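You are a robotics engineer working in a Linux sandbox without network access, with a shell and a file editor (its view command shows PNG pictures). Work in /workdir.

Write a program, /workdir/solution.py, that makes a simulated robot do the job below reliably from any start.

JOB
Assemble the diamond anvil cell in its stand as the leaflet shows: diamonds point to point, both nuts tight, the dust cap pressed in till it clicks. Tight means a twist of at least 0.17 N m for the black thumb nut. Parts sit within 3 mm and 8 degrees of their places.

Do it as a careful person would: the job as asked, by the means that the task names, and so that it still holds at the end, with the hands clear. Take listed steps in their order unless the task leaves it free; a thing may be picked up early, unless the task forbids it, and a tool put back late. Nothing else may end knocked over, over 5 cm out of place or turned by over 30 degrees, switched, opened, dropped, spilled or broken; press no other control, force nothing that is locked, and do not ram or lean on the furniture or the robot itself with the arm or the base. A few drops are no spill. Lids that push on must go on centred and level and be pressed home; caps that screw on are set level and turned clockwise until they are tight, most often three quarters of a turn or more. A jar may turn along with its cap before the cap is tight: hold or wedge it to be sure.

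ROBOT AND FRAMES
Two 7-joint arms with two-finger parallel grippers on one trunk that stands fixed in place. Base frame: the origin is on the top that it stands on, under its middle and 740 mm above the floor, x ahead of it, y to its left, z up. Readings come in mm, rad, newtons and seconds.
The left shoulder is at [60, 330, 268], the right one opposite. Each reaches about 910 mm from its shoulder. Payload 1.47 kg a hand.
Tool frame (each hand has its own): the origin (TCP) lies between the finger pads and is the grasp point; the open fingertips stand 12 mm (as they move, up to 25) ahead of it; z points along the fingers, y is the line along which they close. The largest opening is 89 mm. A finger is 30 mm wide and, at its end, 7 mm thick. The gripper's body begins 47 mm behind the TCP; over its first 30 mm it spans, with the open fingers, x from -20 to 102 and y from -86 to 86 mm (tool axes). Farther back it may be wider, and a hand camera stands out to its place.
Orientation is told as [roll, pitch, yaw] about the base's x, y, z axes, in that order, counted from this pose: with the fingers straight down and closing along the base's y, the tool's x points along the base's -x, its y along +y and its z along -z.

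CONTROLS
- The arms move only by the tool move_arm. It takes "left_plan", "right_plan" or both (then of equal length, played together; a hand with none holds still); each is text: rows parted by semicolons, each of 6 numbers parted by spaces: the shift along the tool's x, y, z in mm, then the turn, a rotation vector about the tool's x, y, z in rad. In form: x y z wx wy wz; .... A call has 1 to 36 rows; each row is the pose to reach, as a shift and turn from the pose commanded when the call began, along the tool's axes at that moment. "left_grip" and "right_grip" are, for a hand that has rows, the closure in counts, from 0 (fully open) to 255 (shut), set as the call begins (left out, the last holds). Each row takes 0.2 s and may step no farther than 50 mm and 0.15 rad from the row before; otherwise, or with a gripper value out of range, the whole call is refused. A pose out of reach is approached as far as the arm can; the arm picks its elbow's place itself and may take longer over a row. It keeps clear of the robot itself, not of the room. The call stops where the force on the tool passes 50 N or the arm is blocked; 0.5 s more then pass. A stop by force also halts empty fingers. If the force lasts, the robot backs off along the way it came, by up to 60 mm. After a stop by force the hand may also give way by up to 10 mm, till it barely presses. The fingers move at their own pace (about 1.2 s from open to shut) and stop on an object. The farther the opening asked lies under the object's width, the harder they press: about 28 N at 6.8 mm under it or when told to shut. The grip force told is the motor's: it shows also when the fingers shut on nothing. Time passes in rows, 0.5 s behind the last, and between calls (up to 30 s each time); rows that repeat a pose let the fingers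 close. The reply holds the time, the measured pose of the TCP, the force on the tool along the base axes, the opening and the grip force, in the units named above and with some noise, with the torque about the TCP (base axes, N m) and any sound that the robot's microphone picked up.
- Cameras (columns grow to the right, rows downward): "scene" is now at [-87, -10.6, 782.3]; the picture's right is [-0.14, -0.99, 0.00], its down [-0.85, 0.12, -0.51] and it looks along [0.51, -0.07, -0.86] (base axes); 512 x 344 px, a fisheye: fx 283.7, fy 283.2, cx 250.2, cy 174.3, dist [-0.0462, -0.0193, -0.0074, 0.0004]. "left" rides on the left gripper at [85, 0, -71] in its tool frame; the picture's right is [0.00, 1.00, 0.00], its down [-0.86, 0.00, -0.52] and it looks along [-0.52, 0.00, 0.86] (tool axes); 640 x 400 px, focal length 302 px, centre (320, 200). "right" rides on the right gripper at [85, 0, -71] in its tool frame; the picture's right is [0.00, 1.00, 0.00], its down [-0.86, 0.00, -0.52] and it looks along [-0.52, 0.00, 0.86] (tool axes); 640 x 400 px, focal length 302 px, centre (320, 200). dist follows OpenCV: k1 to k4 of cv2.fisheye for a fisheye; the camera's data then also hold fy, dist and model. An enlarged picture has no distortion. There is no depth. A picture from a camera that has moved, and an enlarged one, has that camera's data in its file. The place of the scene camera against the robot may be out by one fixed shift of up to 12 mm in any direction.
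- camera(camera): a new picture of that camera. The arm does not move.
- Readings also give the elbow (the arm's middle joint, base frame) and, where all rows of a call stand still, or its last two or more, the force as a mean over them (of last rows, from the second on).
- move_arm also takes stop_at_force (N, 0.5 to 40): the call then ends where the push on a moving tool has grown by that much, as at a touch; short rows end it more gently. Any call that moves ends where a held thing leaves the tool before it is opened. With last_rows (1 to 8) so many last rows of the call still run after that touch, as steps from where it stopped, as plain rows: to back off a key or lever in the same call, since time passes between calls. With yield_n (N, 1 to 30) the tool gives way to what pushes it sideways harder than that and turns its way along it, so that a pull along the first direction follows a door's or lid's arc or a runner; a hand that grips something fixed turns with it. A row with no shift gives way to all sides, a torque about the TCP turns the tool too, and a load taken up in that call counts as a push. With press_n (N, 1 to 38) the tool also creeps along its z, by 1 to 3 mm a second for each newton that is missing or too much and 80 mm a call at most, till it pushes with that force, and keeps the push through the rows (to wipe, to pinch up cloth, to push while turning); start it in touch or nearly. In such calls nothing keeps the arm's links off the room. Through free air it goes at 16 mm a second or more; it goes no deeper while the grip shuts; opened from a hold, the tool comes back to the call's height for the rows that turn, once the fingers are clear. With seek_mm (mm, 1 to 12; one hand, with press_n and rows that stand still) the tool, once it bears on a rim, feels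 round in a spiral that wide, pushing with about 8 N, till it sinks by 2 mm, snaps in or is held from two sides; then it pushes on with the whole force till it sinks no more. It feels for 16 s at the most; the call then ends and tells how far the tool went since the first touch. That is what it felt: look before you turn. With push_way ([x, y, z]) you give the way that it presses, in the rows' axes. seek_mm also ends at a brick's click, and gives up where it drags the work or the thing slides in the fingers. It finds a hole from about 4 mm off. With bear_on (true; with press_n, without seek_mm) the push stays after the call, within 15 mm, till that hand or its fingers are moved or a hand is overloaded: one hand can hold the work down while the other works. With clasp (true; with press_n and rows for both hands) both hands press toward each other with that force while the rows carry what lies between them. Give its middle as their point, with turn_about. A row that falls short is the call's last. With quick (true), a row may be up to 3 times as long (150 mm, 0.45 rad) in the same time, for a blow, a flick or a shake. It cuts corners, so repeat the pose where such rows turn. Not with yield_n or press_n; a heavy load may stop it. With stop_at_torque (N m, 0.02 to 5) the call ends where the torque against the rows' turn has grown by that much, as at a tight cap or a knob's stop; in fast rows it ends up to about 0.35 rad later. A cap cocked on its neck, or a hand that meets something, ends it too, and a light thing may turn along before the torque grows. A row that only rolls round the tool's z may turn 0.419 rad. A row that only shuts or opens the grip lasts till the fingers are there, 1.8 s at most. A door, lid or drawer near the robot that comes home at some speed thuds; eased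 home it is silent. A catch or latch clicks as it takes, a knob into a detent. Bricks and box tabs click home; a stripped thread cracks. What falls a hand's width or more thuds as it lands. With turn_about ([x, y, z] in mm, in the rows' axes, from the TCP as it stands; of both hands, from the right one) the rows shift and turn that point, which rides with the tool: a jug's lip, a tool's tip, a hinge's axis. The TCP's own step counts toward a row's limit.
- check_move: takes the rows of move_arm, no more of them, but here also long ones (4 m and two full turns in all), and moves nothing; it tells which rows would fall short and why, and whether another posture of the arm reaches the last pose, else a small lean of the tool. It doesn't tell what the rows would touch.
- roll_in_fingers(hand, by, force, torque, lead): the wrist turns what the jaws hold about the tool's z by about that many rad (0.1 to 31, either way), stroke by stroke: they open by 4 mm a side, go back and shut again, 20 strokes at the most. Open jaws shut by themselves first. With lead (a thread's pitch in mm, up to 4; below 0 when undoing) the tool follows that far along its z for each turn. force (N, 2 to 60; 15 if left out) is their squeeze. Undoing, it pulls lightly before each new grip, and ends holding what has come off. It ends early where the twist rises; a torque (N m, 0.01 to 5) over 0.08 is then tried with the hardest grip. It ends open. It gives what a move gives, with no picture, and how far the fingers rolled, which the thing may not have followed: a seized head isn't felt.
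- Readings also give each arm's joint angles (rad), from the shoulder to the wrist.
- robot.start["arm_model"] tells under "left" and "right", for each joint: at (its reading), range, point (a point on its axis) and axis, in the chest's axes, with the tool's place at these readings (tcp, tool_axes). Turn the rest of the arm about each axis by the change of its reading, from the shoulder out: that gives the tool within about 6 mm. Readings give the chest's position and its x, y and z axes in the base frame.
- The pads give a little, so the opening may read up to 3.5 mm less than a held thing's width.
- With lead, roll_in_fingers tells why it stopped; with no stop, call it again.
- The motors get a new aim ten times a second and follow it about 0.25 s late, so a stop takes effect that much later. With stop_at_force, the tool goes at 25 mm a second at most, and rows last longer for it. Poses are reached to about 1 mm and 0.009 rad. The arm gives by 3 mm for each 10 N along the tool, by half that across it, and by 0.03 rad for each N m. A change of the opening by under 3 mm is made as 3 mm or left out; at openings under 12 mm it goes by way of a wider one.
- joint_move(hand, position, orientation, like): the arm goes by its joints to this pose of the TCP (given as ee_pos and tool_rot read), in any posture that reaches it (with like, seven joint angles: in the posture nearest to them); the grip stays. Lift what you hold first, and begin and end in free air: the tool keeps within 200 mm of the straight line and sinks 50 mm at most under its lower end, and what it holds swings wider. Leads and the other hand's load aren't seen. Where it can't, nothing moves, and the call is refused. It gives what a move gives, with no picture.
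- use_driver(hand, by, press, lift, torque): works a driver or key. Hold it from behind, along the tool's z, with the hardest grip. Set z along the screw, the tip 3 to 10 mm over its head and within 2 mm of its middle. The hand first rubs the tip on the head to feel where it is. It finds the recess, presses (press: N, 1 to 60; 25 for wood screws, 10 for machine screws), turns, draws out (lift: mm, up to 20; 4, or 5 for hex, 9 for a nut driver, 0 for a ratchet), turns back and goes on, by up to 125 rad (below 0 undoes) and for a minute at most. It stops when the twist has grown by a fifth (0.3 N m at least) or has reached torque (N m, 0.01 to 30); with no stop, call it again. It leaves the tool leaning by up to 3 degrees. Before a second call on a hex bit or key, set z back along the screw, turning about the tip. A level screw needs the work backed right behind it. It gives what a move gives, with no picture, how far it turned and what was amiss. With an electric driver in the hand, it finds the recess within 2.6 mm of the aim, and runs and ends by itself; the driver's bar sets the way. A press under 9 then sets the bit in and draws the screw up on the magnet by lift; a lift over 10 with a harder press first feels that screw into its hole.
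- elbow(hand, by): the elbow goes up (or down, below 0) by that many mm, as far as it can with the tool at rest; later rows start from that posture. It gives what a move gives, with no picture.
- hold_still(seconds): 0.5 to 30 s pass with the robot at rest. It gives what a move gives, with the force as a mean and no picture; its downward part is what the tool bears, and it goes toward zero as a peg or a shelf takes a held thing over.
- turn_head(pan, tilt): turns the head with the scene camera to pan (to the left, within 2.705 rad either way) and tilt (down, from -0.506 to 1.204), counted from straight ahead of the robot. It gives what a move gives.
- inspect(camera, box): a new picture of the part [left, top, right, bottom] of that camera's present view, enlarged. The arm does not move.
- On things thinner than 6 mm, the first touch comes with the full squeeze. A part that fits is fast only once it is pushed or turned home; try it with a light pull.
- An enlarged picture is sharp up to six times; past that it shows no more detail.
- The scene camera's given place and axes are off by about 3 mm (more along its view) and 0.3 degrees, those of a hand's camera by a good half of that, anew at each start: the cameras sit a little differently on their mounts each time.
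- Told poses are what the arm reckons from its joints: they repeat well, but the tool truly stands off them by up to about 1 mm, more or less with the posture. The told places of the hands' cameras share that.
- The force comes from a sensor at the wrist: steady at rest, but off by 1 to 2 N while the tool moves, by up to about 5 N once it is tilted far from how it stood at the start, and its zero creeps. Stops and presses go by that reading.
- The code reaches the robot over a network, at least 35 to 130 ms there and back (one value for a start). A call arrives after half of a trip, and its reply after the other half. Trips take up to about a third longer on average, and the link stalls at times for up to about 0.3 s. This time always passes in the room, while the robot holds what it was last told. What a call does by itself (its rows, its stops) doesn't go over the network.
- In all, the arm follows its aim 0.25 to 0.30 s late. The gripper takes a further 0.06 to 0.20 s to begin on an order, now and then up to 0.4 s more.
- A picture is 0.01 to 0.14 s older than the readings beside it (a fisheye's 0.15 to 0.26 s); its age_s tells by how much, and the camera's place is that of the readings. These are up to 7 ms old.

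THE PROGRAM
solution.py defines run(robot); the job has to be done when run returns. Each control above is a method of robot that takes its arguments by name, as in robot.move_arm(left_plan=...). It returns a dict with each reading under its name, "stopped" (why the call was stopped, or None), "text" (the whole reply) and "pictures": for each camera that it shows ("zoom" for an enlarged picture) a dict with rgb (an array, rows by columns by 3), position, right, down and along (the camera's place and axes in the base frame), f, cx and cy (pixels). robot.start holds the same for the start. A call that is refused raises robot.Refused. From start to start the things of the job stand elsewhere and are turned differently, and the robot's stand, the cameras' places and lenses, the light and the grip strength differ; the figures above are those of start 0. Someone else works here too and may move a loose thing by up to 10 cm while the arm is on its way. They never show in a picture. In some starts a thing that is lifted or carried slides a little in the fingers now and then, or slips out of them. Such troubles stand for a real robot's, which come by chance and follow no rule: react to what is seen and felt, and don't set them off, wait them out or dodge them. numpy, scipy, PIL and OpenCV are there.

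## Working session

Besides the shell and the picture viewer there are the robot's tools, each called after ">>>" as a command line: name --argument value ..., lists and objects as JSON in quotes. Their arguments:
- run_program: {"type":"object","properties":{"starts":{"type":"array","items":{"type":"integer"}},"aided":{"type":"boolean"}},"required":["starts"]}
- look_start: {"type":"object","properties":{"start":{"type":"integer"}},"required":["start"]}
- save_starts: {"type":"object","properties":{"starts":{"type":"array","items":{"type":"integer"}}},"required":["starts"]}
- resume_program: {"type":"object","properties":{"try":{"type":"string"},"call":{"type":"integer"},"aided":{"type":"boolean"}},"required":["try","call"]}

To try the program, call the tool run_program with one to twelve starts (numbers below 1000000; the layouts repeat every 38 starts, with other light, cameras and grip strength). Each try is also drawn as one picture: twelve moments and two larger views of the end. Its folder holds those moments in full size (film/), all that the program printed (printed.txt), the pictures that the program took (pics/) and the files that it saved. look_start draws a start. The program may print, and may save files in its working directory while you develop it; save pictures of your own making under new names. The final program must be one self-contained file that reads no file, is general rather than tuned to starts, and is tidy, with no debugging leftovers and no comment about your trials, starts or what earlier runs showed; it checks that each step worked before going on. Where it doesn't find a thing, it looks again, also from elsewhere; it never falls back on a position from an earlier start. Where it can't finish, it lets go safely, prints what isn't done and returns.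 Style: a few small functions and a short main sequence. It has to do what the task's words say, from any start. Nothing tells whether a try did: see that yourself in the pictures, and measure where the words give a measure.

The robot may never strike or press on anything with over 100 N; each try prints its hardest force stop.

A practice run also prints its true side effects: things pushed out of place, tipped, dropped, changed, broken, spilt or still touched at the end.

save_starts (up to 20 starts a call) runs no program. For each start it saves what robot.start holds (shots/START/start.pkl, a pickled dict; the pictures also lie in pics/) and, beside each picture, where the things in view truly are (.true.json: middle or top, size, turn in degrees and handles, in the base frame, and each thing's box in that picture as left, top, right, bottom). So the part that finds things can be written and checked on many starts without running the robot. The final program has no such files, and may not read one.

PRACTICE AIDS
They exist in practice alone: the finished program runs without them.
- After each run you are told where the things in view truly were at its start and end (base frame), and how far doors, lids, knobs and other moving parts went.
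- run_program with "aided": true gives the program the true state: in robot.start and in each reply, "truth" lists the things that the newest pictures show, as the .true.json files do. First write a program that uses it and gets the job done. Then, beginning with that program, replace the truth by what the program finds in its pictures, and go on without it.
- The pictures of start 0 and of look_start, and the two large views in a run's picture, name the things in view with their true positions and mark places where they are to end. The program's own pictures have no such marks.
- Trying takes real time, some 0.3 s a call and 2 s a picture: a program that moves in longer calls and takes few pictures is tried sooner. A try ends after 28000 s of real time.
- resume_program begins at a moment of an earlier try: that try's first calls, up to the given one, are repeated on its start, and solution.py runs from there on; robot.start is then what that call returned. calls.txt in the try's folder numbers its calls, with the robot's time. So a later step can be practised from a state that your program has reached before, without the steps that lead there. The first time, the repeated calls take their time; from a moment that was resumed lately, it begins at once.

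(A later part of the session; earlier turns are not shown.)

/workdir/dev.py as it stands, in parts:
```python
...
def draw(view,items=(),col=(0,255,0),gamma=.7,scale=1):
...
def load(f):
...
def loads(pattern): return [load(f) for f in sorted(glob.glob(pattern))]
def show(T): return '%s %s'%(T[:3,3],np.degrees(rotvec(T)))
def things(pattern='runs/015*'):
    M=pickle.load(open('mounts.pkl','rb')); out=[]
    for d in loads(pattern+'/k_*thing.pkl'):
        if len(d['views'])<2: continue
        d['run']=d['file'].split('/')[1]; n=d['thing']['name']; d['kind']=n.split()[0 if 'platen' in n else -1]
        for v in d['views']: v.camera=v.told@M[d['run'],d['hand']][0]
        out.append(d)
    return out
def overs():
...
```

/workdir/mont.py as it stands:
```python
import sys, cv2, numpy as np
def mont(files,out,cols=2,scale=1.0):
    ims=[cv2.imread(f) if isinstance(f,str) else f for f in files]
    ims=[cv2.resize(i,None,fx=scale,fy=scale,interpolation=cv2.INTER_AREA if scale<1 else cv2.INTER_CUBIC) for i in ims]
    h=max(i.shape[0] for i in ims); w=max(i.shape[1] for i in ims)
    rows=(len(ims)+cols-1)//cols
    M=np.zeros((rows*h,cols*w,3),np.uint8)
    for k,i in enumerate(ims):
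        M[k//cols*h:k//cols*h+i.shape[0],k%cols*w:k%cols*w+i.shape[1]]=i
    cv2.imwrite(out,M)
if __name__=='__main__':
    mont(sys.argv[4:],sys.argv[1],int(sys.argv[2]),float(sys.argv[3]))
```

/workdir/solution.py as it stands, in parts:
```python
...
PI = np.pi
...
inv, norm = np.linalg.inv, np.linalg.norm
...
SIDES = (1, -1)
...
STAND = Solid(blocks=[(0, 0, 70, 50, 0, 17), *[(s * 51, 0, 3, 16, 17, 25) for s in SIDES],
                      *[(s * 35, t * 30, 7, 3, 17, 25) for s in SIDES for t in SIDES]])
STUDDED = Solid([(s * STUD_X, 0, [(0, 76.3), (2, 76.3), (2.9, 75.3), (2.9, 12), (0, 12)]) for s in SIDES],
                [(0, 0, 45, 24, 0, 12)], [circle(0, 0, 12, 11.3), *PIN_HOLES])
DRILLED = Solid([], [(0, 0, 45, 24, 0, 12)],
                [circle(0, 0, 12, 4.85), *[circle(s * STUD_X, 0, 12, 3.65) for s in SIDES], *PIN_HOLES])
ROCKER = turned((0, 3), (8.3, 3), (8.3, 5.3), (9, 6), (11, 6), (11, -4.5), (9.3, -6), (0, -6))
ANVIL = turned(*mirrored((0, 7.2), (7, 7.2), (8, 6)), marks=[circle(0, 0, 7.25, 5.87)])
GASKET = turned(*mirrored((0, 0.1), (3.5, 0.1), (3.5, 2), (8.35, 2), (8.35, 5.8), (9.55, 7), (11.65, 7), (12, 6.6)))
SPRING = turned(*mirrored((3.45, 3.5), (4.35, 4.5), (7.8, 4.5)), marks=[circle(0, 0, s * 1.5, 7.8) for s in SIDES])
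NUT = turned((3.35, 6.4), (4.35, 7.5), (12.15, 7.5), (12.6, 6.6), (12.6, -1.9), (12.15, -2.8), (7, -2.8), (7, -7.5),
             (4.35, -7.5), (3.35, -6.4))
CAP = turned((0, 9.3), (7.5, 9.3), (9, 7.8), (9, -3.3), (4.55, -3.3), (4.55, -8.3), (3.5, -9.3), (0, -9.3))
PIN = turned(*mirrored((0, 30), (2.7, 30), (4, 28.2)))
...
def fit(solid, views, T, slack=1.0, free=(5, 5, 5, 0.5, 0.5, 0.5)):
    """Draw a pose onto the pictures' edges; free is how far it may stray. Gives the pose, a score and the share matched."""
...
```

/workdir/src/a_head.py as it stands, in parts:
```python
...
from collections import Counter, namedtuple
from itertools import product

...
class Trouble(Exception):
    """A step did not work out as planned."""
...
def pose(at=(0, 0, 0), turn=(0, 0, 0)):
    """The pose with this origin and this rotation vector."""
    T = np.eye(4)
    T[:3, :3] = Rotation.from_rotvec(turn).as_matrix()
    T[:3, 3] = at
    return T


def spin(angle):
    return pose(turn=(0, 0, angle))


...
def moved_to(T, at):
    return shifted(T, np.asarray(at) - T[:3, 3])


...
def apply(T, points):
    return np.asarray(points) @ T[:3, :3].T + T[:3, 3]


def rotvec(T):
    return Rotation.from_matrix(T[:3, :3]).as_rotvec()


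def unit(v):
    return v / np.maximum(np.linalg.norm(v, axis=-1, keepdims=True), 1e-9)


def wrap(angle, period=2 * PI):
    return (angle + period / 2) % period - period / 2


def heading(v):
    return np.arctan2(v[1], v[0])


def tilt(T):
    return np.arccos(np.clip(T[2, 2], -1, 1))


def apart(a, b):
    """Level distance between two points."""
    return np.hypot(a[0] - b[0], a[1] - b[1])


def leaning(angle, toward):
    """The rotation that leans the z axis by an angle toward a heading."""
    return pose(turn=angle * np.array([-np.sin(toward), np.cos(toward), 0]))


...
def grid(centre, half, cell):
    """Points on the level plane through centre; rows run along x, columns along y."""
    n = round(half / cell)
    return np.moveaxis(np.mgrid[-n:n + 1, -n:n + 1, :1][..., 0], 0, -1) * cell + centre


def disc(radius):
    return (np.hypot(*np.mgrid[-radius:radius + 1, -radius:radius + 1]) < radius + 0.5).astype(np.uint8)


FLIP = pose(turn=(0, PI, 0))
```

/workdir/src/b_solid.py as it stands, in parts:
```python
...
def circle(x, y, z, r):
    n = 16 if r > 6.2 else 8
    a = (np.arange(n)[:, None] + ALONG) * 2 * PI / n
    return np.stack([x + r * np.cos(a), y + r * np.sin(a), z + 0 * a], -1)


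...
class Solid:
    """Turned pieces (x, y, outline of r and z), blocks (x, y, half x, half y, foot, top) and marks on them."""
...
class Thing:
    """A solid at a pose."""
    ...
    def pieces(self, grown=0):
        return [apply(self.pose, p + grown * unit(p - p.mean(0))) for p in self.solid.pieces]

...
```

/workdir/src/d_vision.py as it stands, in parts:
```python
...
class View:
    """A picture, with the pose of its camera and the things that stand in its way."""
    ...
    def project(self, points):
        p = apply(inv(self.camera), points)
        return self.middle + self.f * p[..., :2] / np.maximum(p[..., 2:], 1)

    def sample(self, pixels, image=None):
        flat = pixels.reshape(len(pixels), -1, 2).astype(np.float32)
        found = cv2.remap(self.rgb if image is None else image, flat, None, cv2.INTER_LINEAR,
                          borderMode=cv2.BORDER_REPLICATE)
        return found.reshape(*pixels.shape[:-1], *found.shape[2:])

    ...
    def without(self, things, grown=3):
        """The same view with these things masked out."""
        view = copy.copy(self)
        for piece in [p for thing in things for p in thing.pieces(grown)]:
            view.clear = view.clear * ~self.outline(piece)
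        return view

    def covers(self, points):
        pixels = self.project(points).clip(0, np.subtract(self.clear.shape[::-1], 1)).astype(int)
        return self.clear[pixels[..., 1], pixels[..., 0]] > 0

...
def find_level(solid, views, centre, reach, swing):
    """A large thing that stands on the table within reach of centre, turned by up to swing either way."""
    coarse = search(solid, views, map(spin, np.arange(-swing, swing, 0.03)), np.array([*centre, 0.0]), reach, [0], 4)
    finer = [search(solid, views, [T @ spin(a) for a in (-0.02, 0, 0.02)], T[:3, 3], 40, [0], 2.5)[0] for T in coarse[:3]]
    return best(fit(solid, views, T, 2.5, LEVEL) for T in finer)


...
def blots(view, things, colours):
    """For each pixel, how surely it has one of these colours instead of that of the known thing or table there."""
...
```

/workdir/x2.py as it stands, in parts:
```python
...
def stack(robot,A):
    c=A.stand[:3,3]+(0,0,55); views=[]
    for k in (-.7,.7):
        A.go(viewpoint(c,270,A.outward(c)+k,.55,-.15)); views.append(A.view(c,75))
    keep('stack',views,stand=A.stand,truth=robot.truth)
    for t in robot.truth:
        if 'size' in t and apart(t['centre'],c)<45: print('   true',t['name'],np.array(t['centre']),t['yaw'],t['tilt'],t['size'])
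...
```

View /workdir/runs/014_start15/film.png

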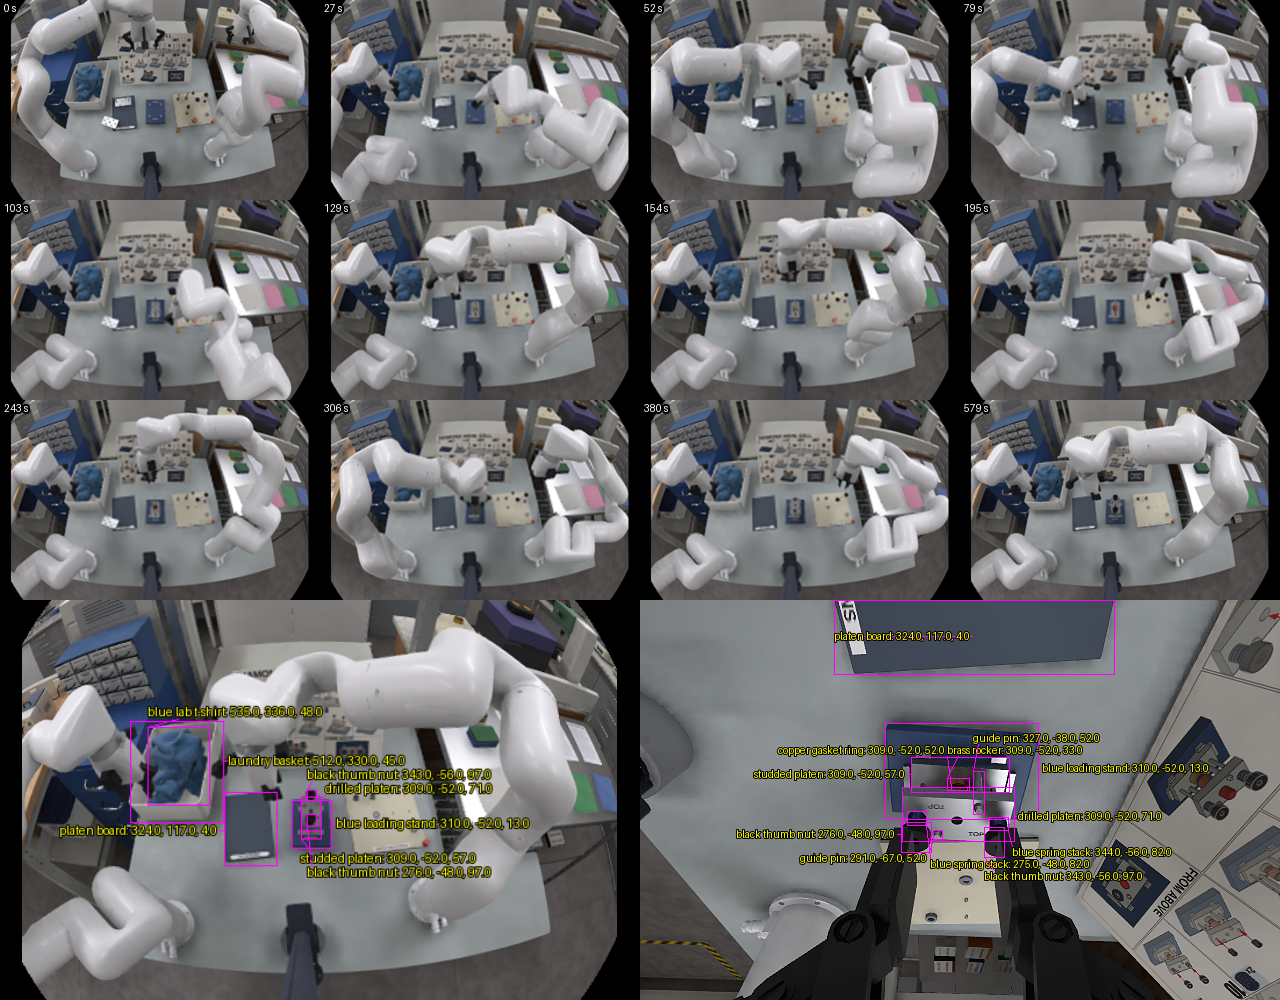

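```bash
cd /workdir
cat > src/e_arm.py <<'E'


# ---------------------------------------------------------------- the arms

LENS = np.array([85.0, 0, -71])
WIDE_OPEN = 88.7


def tool(at, yaw, pitch=0):
    """A pose of the tool with its fingers down; a positive pitch swings the camera's side up."""
    return pose(at) @ spin(yaw) @ pose(turn=(0, pitch, 0)) @ FLIP


def viewpoint(point, distance, yaw, slant, pitch=0):
    """The tool's pose from which its camera sees a point at a slant from the fingers' direction."""
    T = tool((0, 0, 0), yaw, pitch)
    return moved_to(T, point - apply(T, LENS + distance * np.array([-np.sin(slant), 0, np.cos(slant)])))


def lean_and_yaw(T):
    """A tool's rotation as a turn about the vertical, followed by a lean (a level rotation vector)."""
    upright = T @ FLIP
    lean = leaning(tilt(upright), heading(upright[:3, 2]))
    return rotvec(lean), heading((inv(lean) @ upright)[:3, 0])


def tip(opening):
    """How far the fingertips stand ahead of the TCP."""
    return np.interp(opening, (0, 12, 26, 33, 47, 61, 75, 89), (24.6, 25.5, 25.5, 24.9, 23.5, 21.2, 17.3, 12.5))


def fingers(opening):
    """Blocks in the tool's frame: two fingertips, two fingers, then their links."""
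    return [(0, s * (opening + thick) / 2, wide / 2, thick / 2, tip(opening) - back, tip(opening) - front)
            for wide, thick, front, back in ((30, 7, 0, 12), (30, 13, 11, 42), (32, 26, 42, 62), (38, 40, 62, 90))
            for s in SIDES]


class Arm:
    def __init__(self, robot, name):
        self.robot, self.name = robot, name
        self.side = 1 if name == "left" else -1
        self.shoulder = np.array([60, 330 * self.side, 268])
        self.mount, self.white, self.load = np.eye(4), None, None
        self.read(robot.start)
        self.lens = View(robot.start["pictures"][name], self.mount, self.white)
        self.lens.camera = inv(self.pose) @ self.lens.camera

    def read(self, reply):
        self.reply = reply
        turn = Rotation.from_euler("xyz", reply[self.name + "_tool_rot"]).as_rotvec()
        self.aim = self.pose = pose(reply[self.name + "_ee_pos"], turn) @ FLIP
        self.opening = reply[self.name + "_gripper_width"]
        self.wrist = reply[self.name + "_joint angles"][6]
        return reply

    def outward(self, point):
        """The yaw in the middle of the wrist's range, with the hand over this point."""
        return heading(point - self.shoulder) + PI

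    def rows(self, poses):
        rows, last = [], np.zeros(3)
        for T in poses:
            step = inv(self.aim) @ T
            last = min((rotvec(step) + 2 * PI * k * unit(rotvec(step)) for k in (0, 1, -1)), key=lambda v: norm(v - last))
            rows.append(" ".join(f"{v:.4f}" for v in (*step[:3, 3], *last)))
        return {self.name + "_plan": "; ".join(rows)}
E
python3 - <<'E'
import pickle,numpy as np
for s in range(0,20,4):
    st=pickle.load(open(f'/workdir/shots/{s}/start.pkl','rb'))
    for h in ('left','right'): print(h,st[h+'_ee_pos'],st[h+'_tool_rot'],st[h+'_joint angles'])
E
```

```text
left [390.0, 42.5, 285.5] [-0.002, -0.001, 0.001] [0.644, -0.138, 0.068, 2.026, 0.01, 1.251, -2.431]
right [462.7, -443.6, 265.0] [0.0, 0.0, 0.0] [-1.162, -0.288, 0.801, 2.136, 0.22, 1.216, 2.683]
left [462.3, -16.3, 301.9] [0.0, 0.0, 0.0] [0.567, 0.182, 0.159, 1.609, -0.03, 1.354, -2.41]
right [416.9, -462.8, 338.9] [0.0, 0.0, 0.0] [-1.011, -0.394, 0.529, 2.053, 0.197, 1.438, 2.599]
left [390.3, 30.3, 304.5] [0.0, 0.0, 0.0] [0.661, -0.113, 0.072, 1.944, 0.009, 1.309, -2.412]
right [431.5, -477.8, 252.5] [0.0, 0.0, 0.002] [-1.243, -0.358, 0.77, 2.222, 0.265, 1.196, 2.534]
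left [382.3, 86.0, 350.5] [0.0, 0.0, 0.0] [0.768, -0.251, -0.103, 1.951, -0.026, 1.442, -2.47]
right [376.2, -269.7, 351.0] [0.0, 0.0, 0.0] [1.093, -0.696, -0.606, 2.155, -0.374, 1.587, -2.543]
left [460.8, 43.4, 252.6] [0.0, 0.0, 0.002] [0.408, 0.065, 0.218, 1.897, -0.016, 1.183, -2.508]
right [436.9, -467.9, 293.2] [-0.002, -0.002, 0.002] [-1.251, -0.387, 0.768, 2.119, 0.274, 1.314, 2.548]
```

```bash
cd /workdir && sed -i 's/self.wrist = reply\[self.name/self.wrist = self.side * reply[self.name/' src/e_arm.py && cat >> src/e_arm.py <<'E'

    def play(self, poses, opening=None, **options):
        """One call of move_arm. The aim is kept by reckoning, since the pose that is read jitters about it."""
        if opening is not None:
            options[self.name + "_grip"] = round(255 * (1 - min(opening / WIDE_OPEN, 1)))
        trust = max(0.3, 1 - 60 / (60 + norm(poses[-1][:3, 3] - self.aim[:3, 3])))
        reply = self.read(self.robot.move_arm(**self.rows(poses), **options))
        off = inv(poses[-1]) @ self.pose
        if not reply["stopped"] and "press_n" not in options and norm(off[:3, 3]) < 2.5 and norm(rotvec(off)) < 0.03:
            self.aim = poses[-1] @ pose(trust * off[:3, 3], trust * rotvec(off))
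        return reply

    def path(self, goals, stride, turn):
        """Poses that lead through the goals in short steps, with the wrist kept inside its range."""
        lean, yaw = lean_and_yaw(self.aim)
        at, poses = self.aim[:3, 3], []
        yaw += 2 * PI * round((self.wrist + self.outward(at) - yaw) / (2 * PI))
        for goal in goals:
            (new_lean, new_yaw), to = lean_and_yaw(goal), goal[:3, 3]
            new_yaw = self.outward(to) + wrap(new_yaw - self.outward(to))
            n = int(max(norm(to - at) / stride, np.hypot(norm(new_lean - lean), new_yaw - yaw) / turn)) + 1
            poses += [pose(at + k * (to - at), lean + k * (new_lean - lean)) @ spin(yaw + k * (new_yaw - yaw)) @ FLIP
                      for k in np.arange(1, n + 1) / n]
            at, lean, yaw = to, new_lean, new_yaw
        return poses

    def can(self, *goals):
        return "fall short" not in self.robot.check_move(**self.rows(self.path(goals, 100, 0.5)))["text"]

    def go(self, *goals, stride=40, opening=None):
        poses = self.path(goals, stride, 0.13)
        poses.append(poses[-1])
        for first in range(0, len(poses), 22):
            if self.play(poses[first:first + 22], opening)["stopped"]:
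                raise Trouble(f"the {self.name} arm {self.reply['stopped']}")
        if norm(self.pose[:3, 3] - goals[-1][:3, 3]) > 5:
            raise Trouble(f"the {self.name} arm fell short")

    def feel(self, goal, force, stride=4):
        """Go toward a pose till something pushes back. Tells whether something did."""
        return bool(self.play(self.path([goal], stride, 0.05)[:36], stop_at_force=force)["stopped"])

    def grip(self, opening):
        self.play([self.aim], opening)

    def view(self, centre=None, half=None):
        """A picture from the hand's camera: the whole, or an enlarged part that spans half to each side of a point."""
        if centre is None:
            picture = self.robot.camera(camera=self.name)["pictures"][self.name]
        else:
            ball = apply(inv(self.pose), centre) + half * np.r_[np.eye(3), -np.eye(3)] @ self.lens.camera[:3, :3].T
            pixels = np.clip(self.lens.project(ball), 0, self.lens.rgb.shape[1::-1])
            box = [int(v) for v in (*pixels.min(0), *pixels.max(0))]
            picture = self.robot.inspect(camera=self.name, box=box)["pictures"]["zoom"]
        return View(picture, self.mount, self.white).without([Thing(Solid(blocks=fingers(self.opening)[:6]), self.pose)], 0)
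E
cat > t14.py <<'E'
from dev import *
O,W=overs(); V,truth=O['015_start17']; ims=[]
L=pose(LENS); L[:3,:3]=np.array([[0,1,0],[-.857,0,-.515],[-.515,0,.857]]).T
v=V[0]; v.clear[:]=1
w=v.without([Thing(Solid(blocks=fingers(88.7)[:6]),v.told@inv(L))],0); im=draw(v); im[w.clear==0]//=2; im[w.clear==0,2]+=100; ims.append(im)
for d in loads('runs/014_start15/k_*held.pkl')[::2]:
    v=d['views'][0]; w=v.without([Thing(Solid(blocks=fingers(d['width'])[:6]),d['hand'])],0); im=draw(v); im[w.clear==0,2]=255; ims.append(im)
mont(ims[:6],'v/a.png',3,.8)
E
export OMP_NUM_THREADS=1 OPENBLAS_NUM_THREADS=1; python3 t14.py
```

```text
(no output)
```

View /workdir/v/a.png

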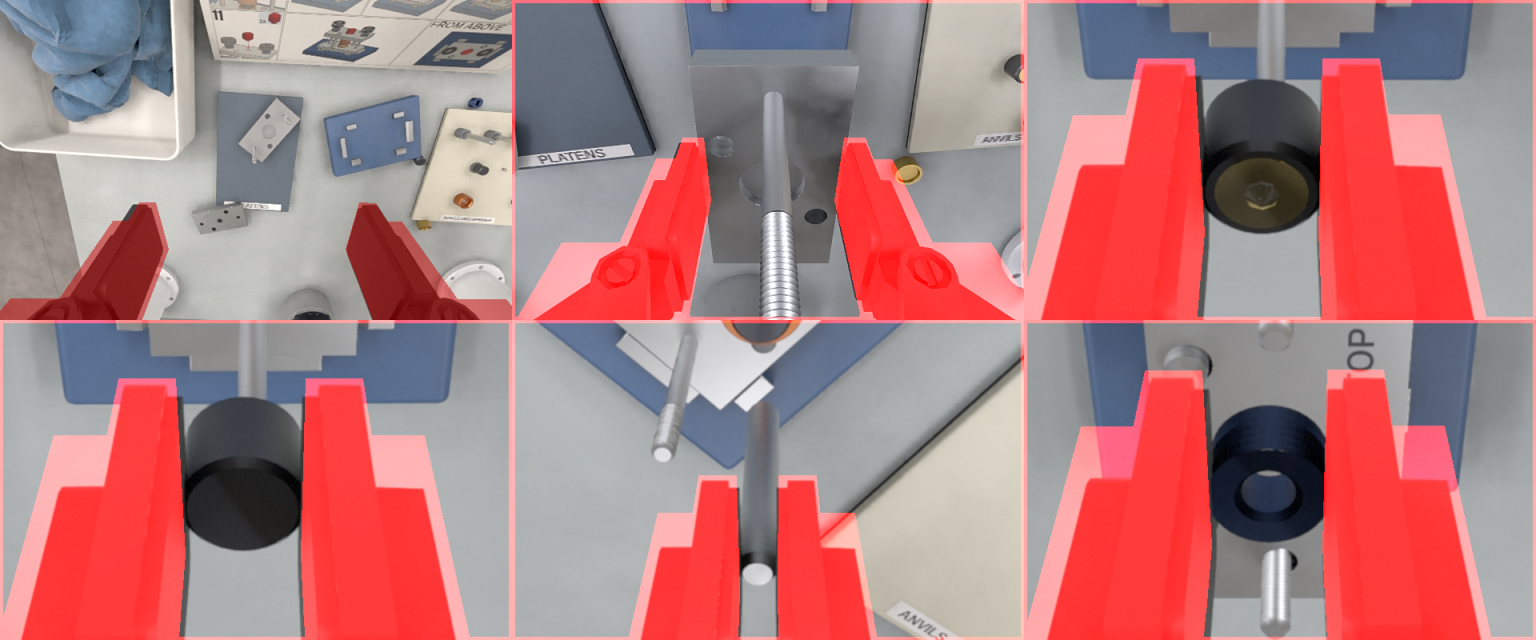

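```bash
cd /workdir && cat > src/f_ground.py <<'E'


# ---------------------------------------------------------------- room for the hand

def skin(blocks, spacing):
    """Points on the faces of blocks."""
    points = []
    for x, y, dx, dy, foot, top in blocks:
        spans = (x - dx, x + dx), (y - dy, y + dy), (foot, top)
        p = np.stack(np.meshgrid(*[np.linspace(a, b, int((b - a) / spacing) + 2) for a, b in spans]), -1)
        points.append(p[~ndimage.binary_erosion(np.ones(p.shape[:3]))])
    return np.concatenate(points)


@lru_cache(None)
def hand_points(opening):
    """Points on the fingers, and points on the rest of the gripper, its camera and the wrist."""
    blocks = fingers(opening) + [(8, 0, 28, 52, -125, -47), (72, 0, 38, 18, -100, -47)]
    wrist = [circle(0, 0, z, 38 if z > -150 else 50)[:, 0] for z in range(-80, -320, -14)]
    return skin(blocks[:4], 3.5), np.concatenate([skin(blocks[4:], 12), *wrist])


class Ground:
    """The heights of some things on a map with cells of 1 mm, also grown sideways by a few margins."""
    CORNER, SIZE = np.array([-250, -850]), np.array([1100, 1600])

    def __init__(self, things):
        heights = np.zeros(self.SIZE, np.float32)
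        for piece in sorted([p for thing in things for p in thing.pieces()], key=lambda p: p[:, 2].max()):
            cv2.fillConvexPoly(heights, cv2.convexHull(np.int32(self.cells(piece)[::-1]).T), piece[:, 2].max())
        self.maps = {margin: cv2.dilate(heights, disc(margin)) for margin in (0, 1, 3, 5, 14)}

    def cells(self, points):
        return tuple(np.clip((points[..., k] - self.CORNER[k] + 0.5).astype(int), 0, self.SIZE[k] - 1) for k in (0, 1))

    def height(self, points, margin=0):
        return self.maps[margin][self.cells(points)]

    def gap(self, points, margin):
        return (points[..., 2] - self.height(points, margin)).min()

    def crowding(self, T, opening):
        """A cost: 0 where the hand has plenty of room, about TOUCH or more where it would touch something."""
        tips, rest = (apply(T, points) for points in hand_points(round(opening)))
        wishes = (tips, 1, 1, 2, TOUCH), (tips, 3, 2, 2, 1.5), (rest, 5, 4, 10, TOUCH), (rest, 14, 15, 10, 1.5)
        return sum(weight * np.tanh(max(0, wish - self.gap(points, margin)) / scale)
                   for points, margin, wish, scale, weight in wishes)

    def free_spots(self, near, room):
        """Level places with about this much room round them, and their costs."""
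        points = grid((290, -80, 0), 330, 2)
        points[..., 2] = heights = self.height(points)
        level = (self.height(points, 3) == heights) & ((heights == 0) | (abs(heights - 8) < 0.1))
        cost = np.maximum(room - 2 * ndimage.distance_transform_edt(level), 0) ** 2 / 60
        cost += norm(points - near, axis=-1) / 300 + TOUCH * (abs(points[..., 0] - 280) > 130)
        return [(-value, point) for value, point in peaks(-cost, points, 8, 70)]

    def blobs(self, views, things, colours):
        """Where on the ground something of these colours seems to lie, likeliest first."""
        points = grid((280, -110, 0), 420, 2)
        points[..., 2] = heights = ndimage.grey_opening(self.height(points), 11) + 7
        seen = [view.covers(points) for view in views]
        found = [view.sample(view.project(points), blots(view, things, colours)) for view in views]
        share = np.sum(np.multiply(seen, found), 0) / (np.sum(seen, 0) + 1)
        likely = np.where((heights > 95) | (abs(heights - 8) < 0.5) | (points[..., 0] < 20), 0.25, 1)
        return peaks(ndimage.gaussian_filter(share * likely, 2.5), points, 4, 20)
E
python3 - <<'E'
import re
p='/workdir/src/a_head.py'; s=open(p).read()
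s=s.replace("from itertools import product","from functools import lru_cache\nfrom itertools import product")
s=s.replace('''FLIP = pose''','''def peaks(values, points, count, spacing):
    """The highest values on a grid of points, with their points, some way apart."""
    found = []
    for _ in range(count):
        at = np.unravel_index(values.argmax(), values.shape)
        found.append((values[at], points[at]))
        values = np.where(norm((points - points[at])[..., :2], axis=-1) < spacing, -np.inf, values)
    return found


FLIP = pose''')
open(p,'w').write(s)
p='/workdir/src/f_ground.py'; s=open(p).read()
s=s.replace("def skin(","TOUCH = 30\n\n\ndef skin(")
open(p,'w').write(s)
E
cat > t15.py <<'E'
from dev import *
O,W=overs(); out={}
S={'rocker':ROCKER,'anvil':ANVIL,'ring':GASKET,'stack':SPRING,'nut':NUT,'cap':CAP}
for run in list(O)[int(sys.argv[1])::2]:
    V,truth=O[run]; t0=time.time(); F=[]
    for solid,c,reach,swing in ((ANVIL_BOARD,(300,-270),150,.3),(PLATEN_BOARD,(300,100),160,.4),(STAND,(290,-60),210,PI/2),(BASKET,(490,320),150,.4),(LEAFLET_RIM,(460,-70),160,.25)):
        m=find_level(solid,[v.without(F,0) for v in V],c,reach,swing); F.append(Thing(solid,m.pose))
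        w={ANVIL_BOARD:'anvil board',PLATEN_BOARD:'platen board',STAND:'stand',BASKET:'basket',LEAFLET_RIM:'leaflet'}[solid]
        t=[t for t in truth if w in t['name']]
        print(run,w,show(m.pose),'%.2f'%m.share,t and (t[0]['centre'],t[0]['yaw']),'%.1f s'%(time.time()-t0))
    out[run]=[f.pose for f in F]
pickle.dump(out,open('fix%s.pkl'%sys.argv[1],'wb'))
E
export OMP_NUM_THREADS=1 OPENBLAS_NUM_THREADS=1; python3 t15.py 0 > v/o0 2>&1 & python3 t15.py 1 > v/o1 2>&1; wait; cat v/o0 v/o1
```

```text
015_start1 anvil board [ 318.58 -238.13   -0.04] [ 0.   -0.   -0.11] 0.80 ([318.0, -238.0, 11.0], -90.0) 1.5 s
015_start1 platen board [319.7  151.17   0.01] [-0.    0.    0.06] 0.80 ([319.0, 152.0, 4.0], -90.0) 1.9 s
015_start1 stand [344.12   3.97   0.04] [-0.   -0.   -6.04] 0.87 ([344.0, 4.0, 13.0], -6.0) 3.0 s
015_start1 basket [484.67 369.78  -0.01] [-0.   -0.    0.21] 0.86 ([484.0, 367.0, 45.0], 180.0) 3.7 s
015_start1 leaflet [475.66   6.73  -0.  ] [ 0.   0.  -2.4] 0.62 ([568.0, -3.0, 133.0], -92.0) 4.7 s
015_start14 anvil board [ 271.78 -347.25   -0.06] [ 0.  -0.  -5.4] 0.76 ([271.0, -348.0, 11.0], -96.0) 1.4 s
015_start14 platen board [308.61  27.55   0.01] [-0.    0.   -9.23] 0.75 ([308.0, 27.0, 4.0], -99.0) 1.8 s
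015_start14 stand [ 287.91 -162.77   -0.  ] [ 0.   -0.   -9.62] 0.78 ([288.0, -163.0, 13.0], -10.0) 3.0 s
015_start14 basket [494.17 238.98  -0.  ] [-0.   -0.   -5.39] 0.85 ([494.0, 239.0, 45.0], 174.0) 3.7 s
015_start14 leaflet [ 468.67 -164.65   -0.01] [ 0.    0.   -7.13] 0.65 ([562.0, -180.0, 133.0], -97.0) 4.7 s
015_start2 anvil board [ 246.3  -259.11    0.02] [-0.   -0.   -5.71] 0.81 ([246.0, -259.0, 11.0], -96.0) 1.4 s
015_start2 platen board [295.3  116.88   0.  ] [-0.   -0.   -3.97] 0.77 ([293.0, 118.0, 4.0], -94.0) 1.8 s
015_start2 stand [203.46 -51.86   0.02] [-0.    0.   19.22] 0.91 ([203.0, -51.0, 13.0], 19.0) 3.0 s
015_start2 basket [470.63 326.95  -0.04] [ 0.    0.   -5.62] 0.75 ([470.0, 327.0, 45.0], 174.0) 3.7 s
015_start2 leaflet [426.39 -78.58   0.  ] [ 0.   -0.    0.64] 0.65 ([520.0, -81.0, 133.0], -89.0) 4.7 s
015_start8 anvil board [ 269.38 -277.     -0.07] [ 0.   -0.   -5.46] 0.80 ([269.0, -277.0, 11.0], -96.0) 1.5 s
015_start8 platen board [308.01 110.64  -0.01] [-0.    0.   -5.46] 0.68 ([307.0, 111.0, 4.0], -96.0) 1.9 s
015_start8 stand [307.4  -45.61   0.01] [-0.   -0.    3.76] 0.83 ([307.0, -45.0, 13.0], -176.0) 3.2 s
015_start8 basket [493.76 312.14  -0.02] [-0.   -0.   -5.52] 0.85 ([493.0, 309.0, 45.0], 174.0) 3.9 s
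015_start8 leaflet [ 444.46 -124.71   -0.02] [ 0.   -0.    2.64] 0.65 ([537.0, -116.0, 133.0], -88.0) 4.8 s
015_start11 anvil board [ 257.29 -261.67   -0.08] [ 0.   -0.    1.77] 0.77 ([256.0, -261.0, 11.0], -88.0) 1.4 s
015_start11 platen board [243.69 134.82  -0.02] [-0.   -0.   -2.15] 0.76 ([241.0, 136.0, 4.0], -93.0) 1.9 s
015_start11 stand [303.08 -53.02  -0.02] [-0.    0.   83.26] 0.89 ([303.0, -53.0, 13.0], 83.0) 3.0 s
015_start11 basket [401.36 349.13  -0.02] [-0.   -0.    2.04] 0.84 ([402.0, 349.0, 45.0], -178.0) 3.7 s
015_start11 leaflet [ 401.48 -129.57    0.  ] [-0.    0.   -6.87] 0.44 ([508.0, -22.0, 133.0], -96.0) 4.7 s
015_start17 anvil board [ 313.23 -280.76   -0.01] [ 0.   -0.   -3.79] 0.81 ([313.0, -280.0, 11.0], -94.0) 1.4 s
015_start17 platen board [339.91 108.21  -0.01] [-0.    0.   -3.91] 0.80 ([340.0, 109.0, 4.0], -94.0) 1.8 s
015_start17 stand [373.74 -76.72   0.01] [ -0.    -0.   -74.88] 0.87 ([374.0, -76.0, 13.0], -75.0) 3.0 s
015_start17 basket [519.94 311.37  -0.01] [ 0.    0.   -4.13] 0.81 ([520.0, 312.0, 45.0], 176.0) 3.6 s
015_start17 leaflet [483.23 -36.07  -0.01] [ 0.   -0.   -2.26] 0.70 ([575.0, -45.0, 133.0], -92.0) 4.6 s
015_start5 anvil board [ 281.23 -327.58    0.01] [ 0.   -0.   -3.26] 0.78 ([282.0, -328.0, 11.0], -93.0) 1.4 s
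015_start5 platen board [301.82  60.48   0.01] [-0.    0.   -3.39] 0.74 ([301.0, 60.0, 4.0], -94.0) 1.8 s
015_start5 stand [ 325.37 -125.82    0.04] [-0.   -0.   50.36] 0.86 ([326.0, -126.0, 13.0], -130.0) 2.9 s
015_start5 basket [479.74 266.38  -0.04] [-0.  0. -3.] 0.72 ([480.0, 267.0, 45.0], 177.0) 3.6 s
015_start5 leaflet [ 446.99 -129.25   -0.  ] [ 0.   0.  -1.6] 0.68 ([541.0, -136.0, 133.0], -92.0) 4.6 s
015_start9 anvil board [ 260.57 -314.82   -0.04] [ 0.  -0.  -5.9] 0.79 ([260.0, -315.0, 11.0], -96.0) 1.4 s
015_start9 platen board [294.48  83.09  -0.02] [-0.   -0.   -3.96] 0.72 ([293.0, 83.0, 4.0], -94.0) 1.8 s
015_start9 stand [341.89 -96.02  -0.  ] [-0.    0.   50.18] 0.86 ([342.0, -96.0, 13.0], 50.0) 3.0 s
015_start9 basket [487.02 270.34  -0.03] [-0.    0.   -5.79] 0.82 ([487.0, 270.0, 45.0], 174.0) 3.7 s
015_start9 leaflet [446.65 -95.9   -0.01] [-0.   -0.   -5.18] 0.68 ([539.0, -109.0, 133.0], -95.0) 4.7 s
```

```bash
cd /workdir && export OMP_NUM_THREADS=1 OPENBLAS_NUM_THREADS=1 && python3 - <<'E'
from dev import *
O,W=overs()
V,truth=O['015_start11']
T=pose((508,-22,0),(0,0,np.radians(-6)))@pose((-93,0,0)); m=fit(LEAFLET_RIM,V,T,2.5,LEVEL); print(show(m.pose),m[2:])
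mont([draw(v,[(LEAFLET_RIM,m.pose)]) for v in V],'v/a.png',3,.8)
E
```

```text
[415.47 -11.4   -0.01] [-0.    0.   -6.38] (np.float64(316.59411684892706), np.float64(0.517190928032285))
```

View /workdir/v/a.png

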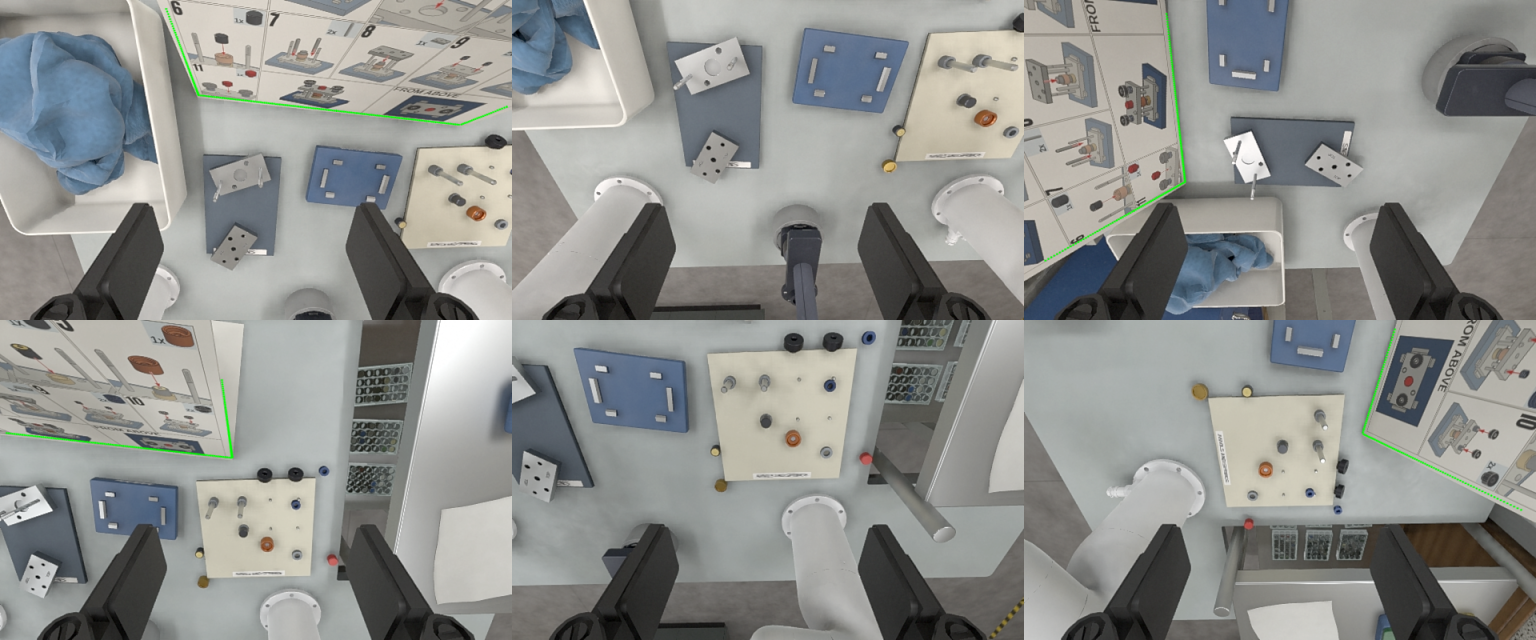

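```bash
cd /workdir && cat > t16.py <<'E'
from dev import *
O,W=overs(); FX={**pickle.load(open('fix0.pkl','rb')),**pickle.load(open('fix1.pkl','rb'))}; P=pickle.load(open('poses.pkl','rb'))
S={'rocker':ROCKER,'anvil':ANVIL,'ring':GASKET,'stack':SPRING,'nut':NUT,'cap':CAP,'studded':STUDDED,'drilled':DRILLED}
TH=things()
for run in list(O)[int(sys.argv[1])::2]:
    V,truth=O[run]; t0=time.time(); b,pb,st,bk,lf=FX[run]
    F=[Thing(ANVIL_BOARD,b),Thing(PLATEN_BOARD,pb),Thing(STAND,st),Thing(BASKET,bk)]
    m=find_level(LEAFLET_RIM,[v.without(F,0) for v in V],apply(b,(175,230,0))[:2],70,.25); print(run,show(m.pose),m.share)
    F+=[Thing(LEAFLET,m.pose),Thing(CART,b),Thing(ROBOT,pose())]
    parts=[Thing(S[d['kind']],P[d['file']]) for d in TH if d['run']==run and d['kind'] in S]
    known=[p for p in parts if p.solid in PLATENS]+[Thing(PIN,b@pose((*h,38))) for h in PIN_HOLDERS]
    G=Ground(F); t1=time.time()
    for s in (CAP,GASKET,ROCKER,SPRING,NUT,ANVIL):
        B=G.blobs([v.without(known) for v in V],F[:3],KINDS[s].colours); o=''
        for val,p in B:
            q=min(parts,key=lambda q:apart(q.at,p)); d=apart(q.at,p)
            o+=' %.2f %s'%(val,('%s %.0f/%.0f'%('OK' if q.solid is s else KINDS[q.solid].name,d,p[2]-q.at[2])) if d<15 else p.astype(int))
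        print('  ',KINDS[s].name,o); known+=[p for p in parts if p.solid is s]
    print('  t',t1-t0,time.time()-t1)
E
export OMP_NUM_THREADS=1 OPENBLAS_NUM_THREADS=1; python3 t16.py 0 > v/o0 2>&1 & python3 t16.py 1 > v/o1 2>&1; wait; cat v/o0 v/o1
```

```text
015_start1 [475.64   6.73  -0.  ] [ 0.   0.  -2.4] 0.6190255466746922
   dust cap  0.65 OK 5/-4 0.45 copper gasket 6/-0 0.25 [502 156  63] 0.20 [ 208 -354    7]
   copper gasket  0.72 brass rocker 1/-0 0.57 OK 4/-0 0.25 [502 156  63] 0.14 [ 220 -138   14]
   brass rocker  0.74 OK 1/-0 0.12 [ 664 -530  121] 0.12 [ 650 -514  121] 0.12 [ 598 -408    7]
   spring stack  0.48 [ 322 -350    7] 0.43 [478 -82  31] 0.39 [ 476 -128   31] 0.37 [498 -82  63]
   thumb nut  0.72 OK 1/-1 0.57 OK 6/-2 0.43 [700 278   7] 0.43 [ 476 -134   31]
   diamond anvil  0.50 [ 478 -138   31] 0.48 [494 -84  63] 0.47 [520 244   7] 0.47 [ 478 -100   31]
  t 1.062582015991211 1.5020310878753662
015_start14 [ 468.67 -164.65   -0.01] [ 0.    0.   -7.14] 0.6480363704959349
   dust cap  0.59 OK 2/-4 0.55 copper gasket 6/-5 0.20 [510 -12  63] 0.11 copper gasket 14/-5
   copper gasket  0.70 OK 1/-5 0.68 brass rocker 3/-5 0.19 [510 -12  63] 0.17 [ 166 -248    7]
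   brass rocker  0.72 OK 3/-5 0.09 [ 178 -310   14] 0.04 [ 154 -342    7] 0.03 [ 536 -390  191]
   spring stack  0.50 OK 1/-2 0.47 OK 1/2 0.41 [652 244   7] 0.37 [ 480 -248   63]
   thumb nut  0.55 OK 6/-1 0.49 [ 434 -444    7] 0.27 [ 480 -142   31] 0.23 diamond anvil 6/-2
   diamond anvil  0.63 [ 436 -446    7] 0.45 OK 1/-2 0.37 [ 480 -142   31] 0.33 [ 468 -248   63]
  t 1.0298981666564941 1.494011402130127
015_start2 [426.44 -78.44   0.  ] [ 0.   -0.    0.62] 0.6547226310052356
   dust cap  0.68 OK 4/-2 0.48 copper gasket 11/-8 0.22 copper gasket 9/-0 0.19 [446  76  64]
   copper gasket  0.69 brass rocker 2/-4 0.66 OK 4/-0 0.48 [ 140 -214    7] 0.44 [ 700 -516    7]
   brass rocker  0.72 OK 2/-4 0.40 [ 700 -516    7] 0.37 [ 684 -502    7] 0.12 [ 584 -462    8]
   spring stack  0.43 OK 1/2 0.41 OK 2/3 0.31 thumb nut 5/-1 0.26 [ 452 -162   64]
   thumb nut  0.71 OK 2/-1 0.47 [ 700 -504    7] 0.44 [ 684 -492    7] 0.37 [ 346 -370    7]
   diamond anvil  0.58 [ 348 -370    7] 0.55 OK 3/-1 0.35 [ 674 -262    7] 0.35 [ 438 -172   64]
  t 1.0091631412506104 1.4702506065368652
015_start8 [ 444.46 -124.69   -0.02] [ 0.   -0.    2.64] 0.649454860515578
   dust cap  0.65 [ 190 -394    7] 0.48 copper gasket 9/-1 0.18 copper gasket 12/-1 0.17 [458  40  63]
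   copper gasket  0.73 brass rocker 3/-3 0.66 OK 2/-1 0.64 [ 190 -394    7] 0.32 [ 174 -224   14]
   brass rocker  0.75 OK 3/-3 0.12 [ 174 -274   14] 0.10 [ 192 -392    7] 0.08 [ 608 -480    7]
   spring stack  0.59 OK 1/3 0.44 thumb nut 2/-2 0.41 [ 460 -274   31] 0.39 OK 2/-0
   thumb nut  0.74 OK 2/-2 0.60 OK 7/-2 0.40 diamond anvil 5/-1 0.39 [450 -80  31]
   diamond anvil  0.58 OK 3/-1 0.50 [364 192   7] 0.47 [452 -82  63] 0.46 [ 458 -204   63]
  t 0.9925587177276611 1.4982407093048096
015_start11 [416.37  -5.43   0.  ] [-0.    0.   -7.01] 0.5899940357258582
   dust cap  0.62 [ 198 -404    7] 0.42 copper gasket 8/-1 0.22 copper gasket 12/-1 0.17 [452 140  64]
   copper gasket  0.68 brass rocker 2/1 0.62 OK 5/-1 0.60 [ 198 -404    7] 0.34 OK 15/-1
   brass rocker  0.72 OK 0/1 0.13 diamond anvil 2/-0 0.12 [ 670 -522  121] 0.12 [ 670 -496  121]
   spring stack  0.50 OK 2/3 0.49 OK 1/1 0.26 [414 -94  32] 0.24 thumb nut 2/-4
   thumb nut  0.74 OK 2/-4 0.67 OK 1/-5 0.45 [690 240   7] 0.41 [ 672 -388    7]
   diamond anvil  0.50 OK 1/-0 0.47 [458 226   7] 0.47 [700 244   7] 0.46 [ 674 -386    7]
  t 1.073643684387207 1.5055010318756104
015_start17 [482.98 -40.51  -0.01] [ 0.   -0.   -2.21] 0.6469584927974404
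   dust cap  0.64 [ 238 -402    7] 0.39 copper gasket 9/-1 0.24 [508 114  63] 0.18 copper gasket 11/-1
   copper gasket  0.72 brass rocker 2/-3 0.63 [ 238 -402    7] 0.61 OK 5/-1 0.33 [ 260 -264   14]
   brass rocker  0.74 OK 2/-3 0.12 [ 608 -468    7] 0.12 [ 588 -466    7] 0.12 [ 700 -530  121]
   spring stack  0.51 OK 0/2 0.44 [ 484 -124   31] 0.44 [ 482 -160   31] 0.43 [490 -26  31]
   thumb nut  0.62 OK 3/-4 0.58 diamond anvil 0/-2 0.57 OK 5/-2 0.53 [510 188   7]
   diamond anvil  0.65 OK 0/-2 0.59 [504 186   7] 0.54 [ 486 -128   31] 0.52 [ 484 -174   31]
  t 1.0318007469177246 1.5112392902374268
015_start5 [ 446.79 -137.98   -0.01] [ 0.    0.   -1.58] 0.6863225213075995
   dust cap  0.66 OK 4/-3 0.19 [472  26  63] 0.18 copper gasket 8/-0 0.10 copper gasket 12/-0
   copper gasket  0.66 brass rocker 1/1 0.47 OK 5/-0 0.18 [472  26  63] 0.17 [ 290 -354   15]
   brass rocker  0.76 OK 1/1 0.06 [ 268 -264   15] 0.05 [ 244 -296   15] 0.05 [ 628 -510    8]
   spring stack  0.49 [ 294 -408   15] 0.46 [640 280   7] 0.44 [640 300   7] 0.42 OK 1/-2
   thumb nut  0.61 OK 2/-2 0.55 OK 1/-5 0.47 [ 294 -408   15] 0.41 [650  78   7]
   diamond anvil  0.54 [ 294 -408   15] 0.46 OK 1/-0 0.44 [ 454 -218   31] 0.44 [652  78   7]
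  t 1.005601406097412 1.4766349792480469
015_start9 [ 445.9  -104.34   -0.01] [ 0.   -0.   -5.15] 0.7043493702722532
   dust cap  0.66 OK 2/-3 0.39 copper gasket 7/-1 0.19 [480  56  63] 0.18 copper gasket 13/-1
   copper gasket  0.71 brass rocker 2/-3 0.61 OK 5/-1 0.30 [ 270 -256   14] 0.18 [480  56  63]
   brass rocker  0.74 OK 2/-3 0.09 diamond anvil 2/0 0.03 [ 202 -204    7] 0.03 [ 242 -204    7]
   spring stack  0.52 [ 362 -428    7] 0.51 OK 0/1 0.42 [648 280   7] 0.39 thumb nut 3/-2
   thumb nut  0.73 OK 1/-2 0.71 OK 2/-2 0.48 [ 658 -492    7] 0.45 [ 700 -306    7]
   diamond anvil  0.53 OK 1/0 0.49 [ 700 -308    7] 0.49 [ 660 -490    7] 0.47 [ 700 -450    7]
  t 0.9918129444122314 1.489030122756958
```

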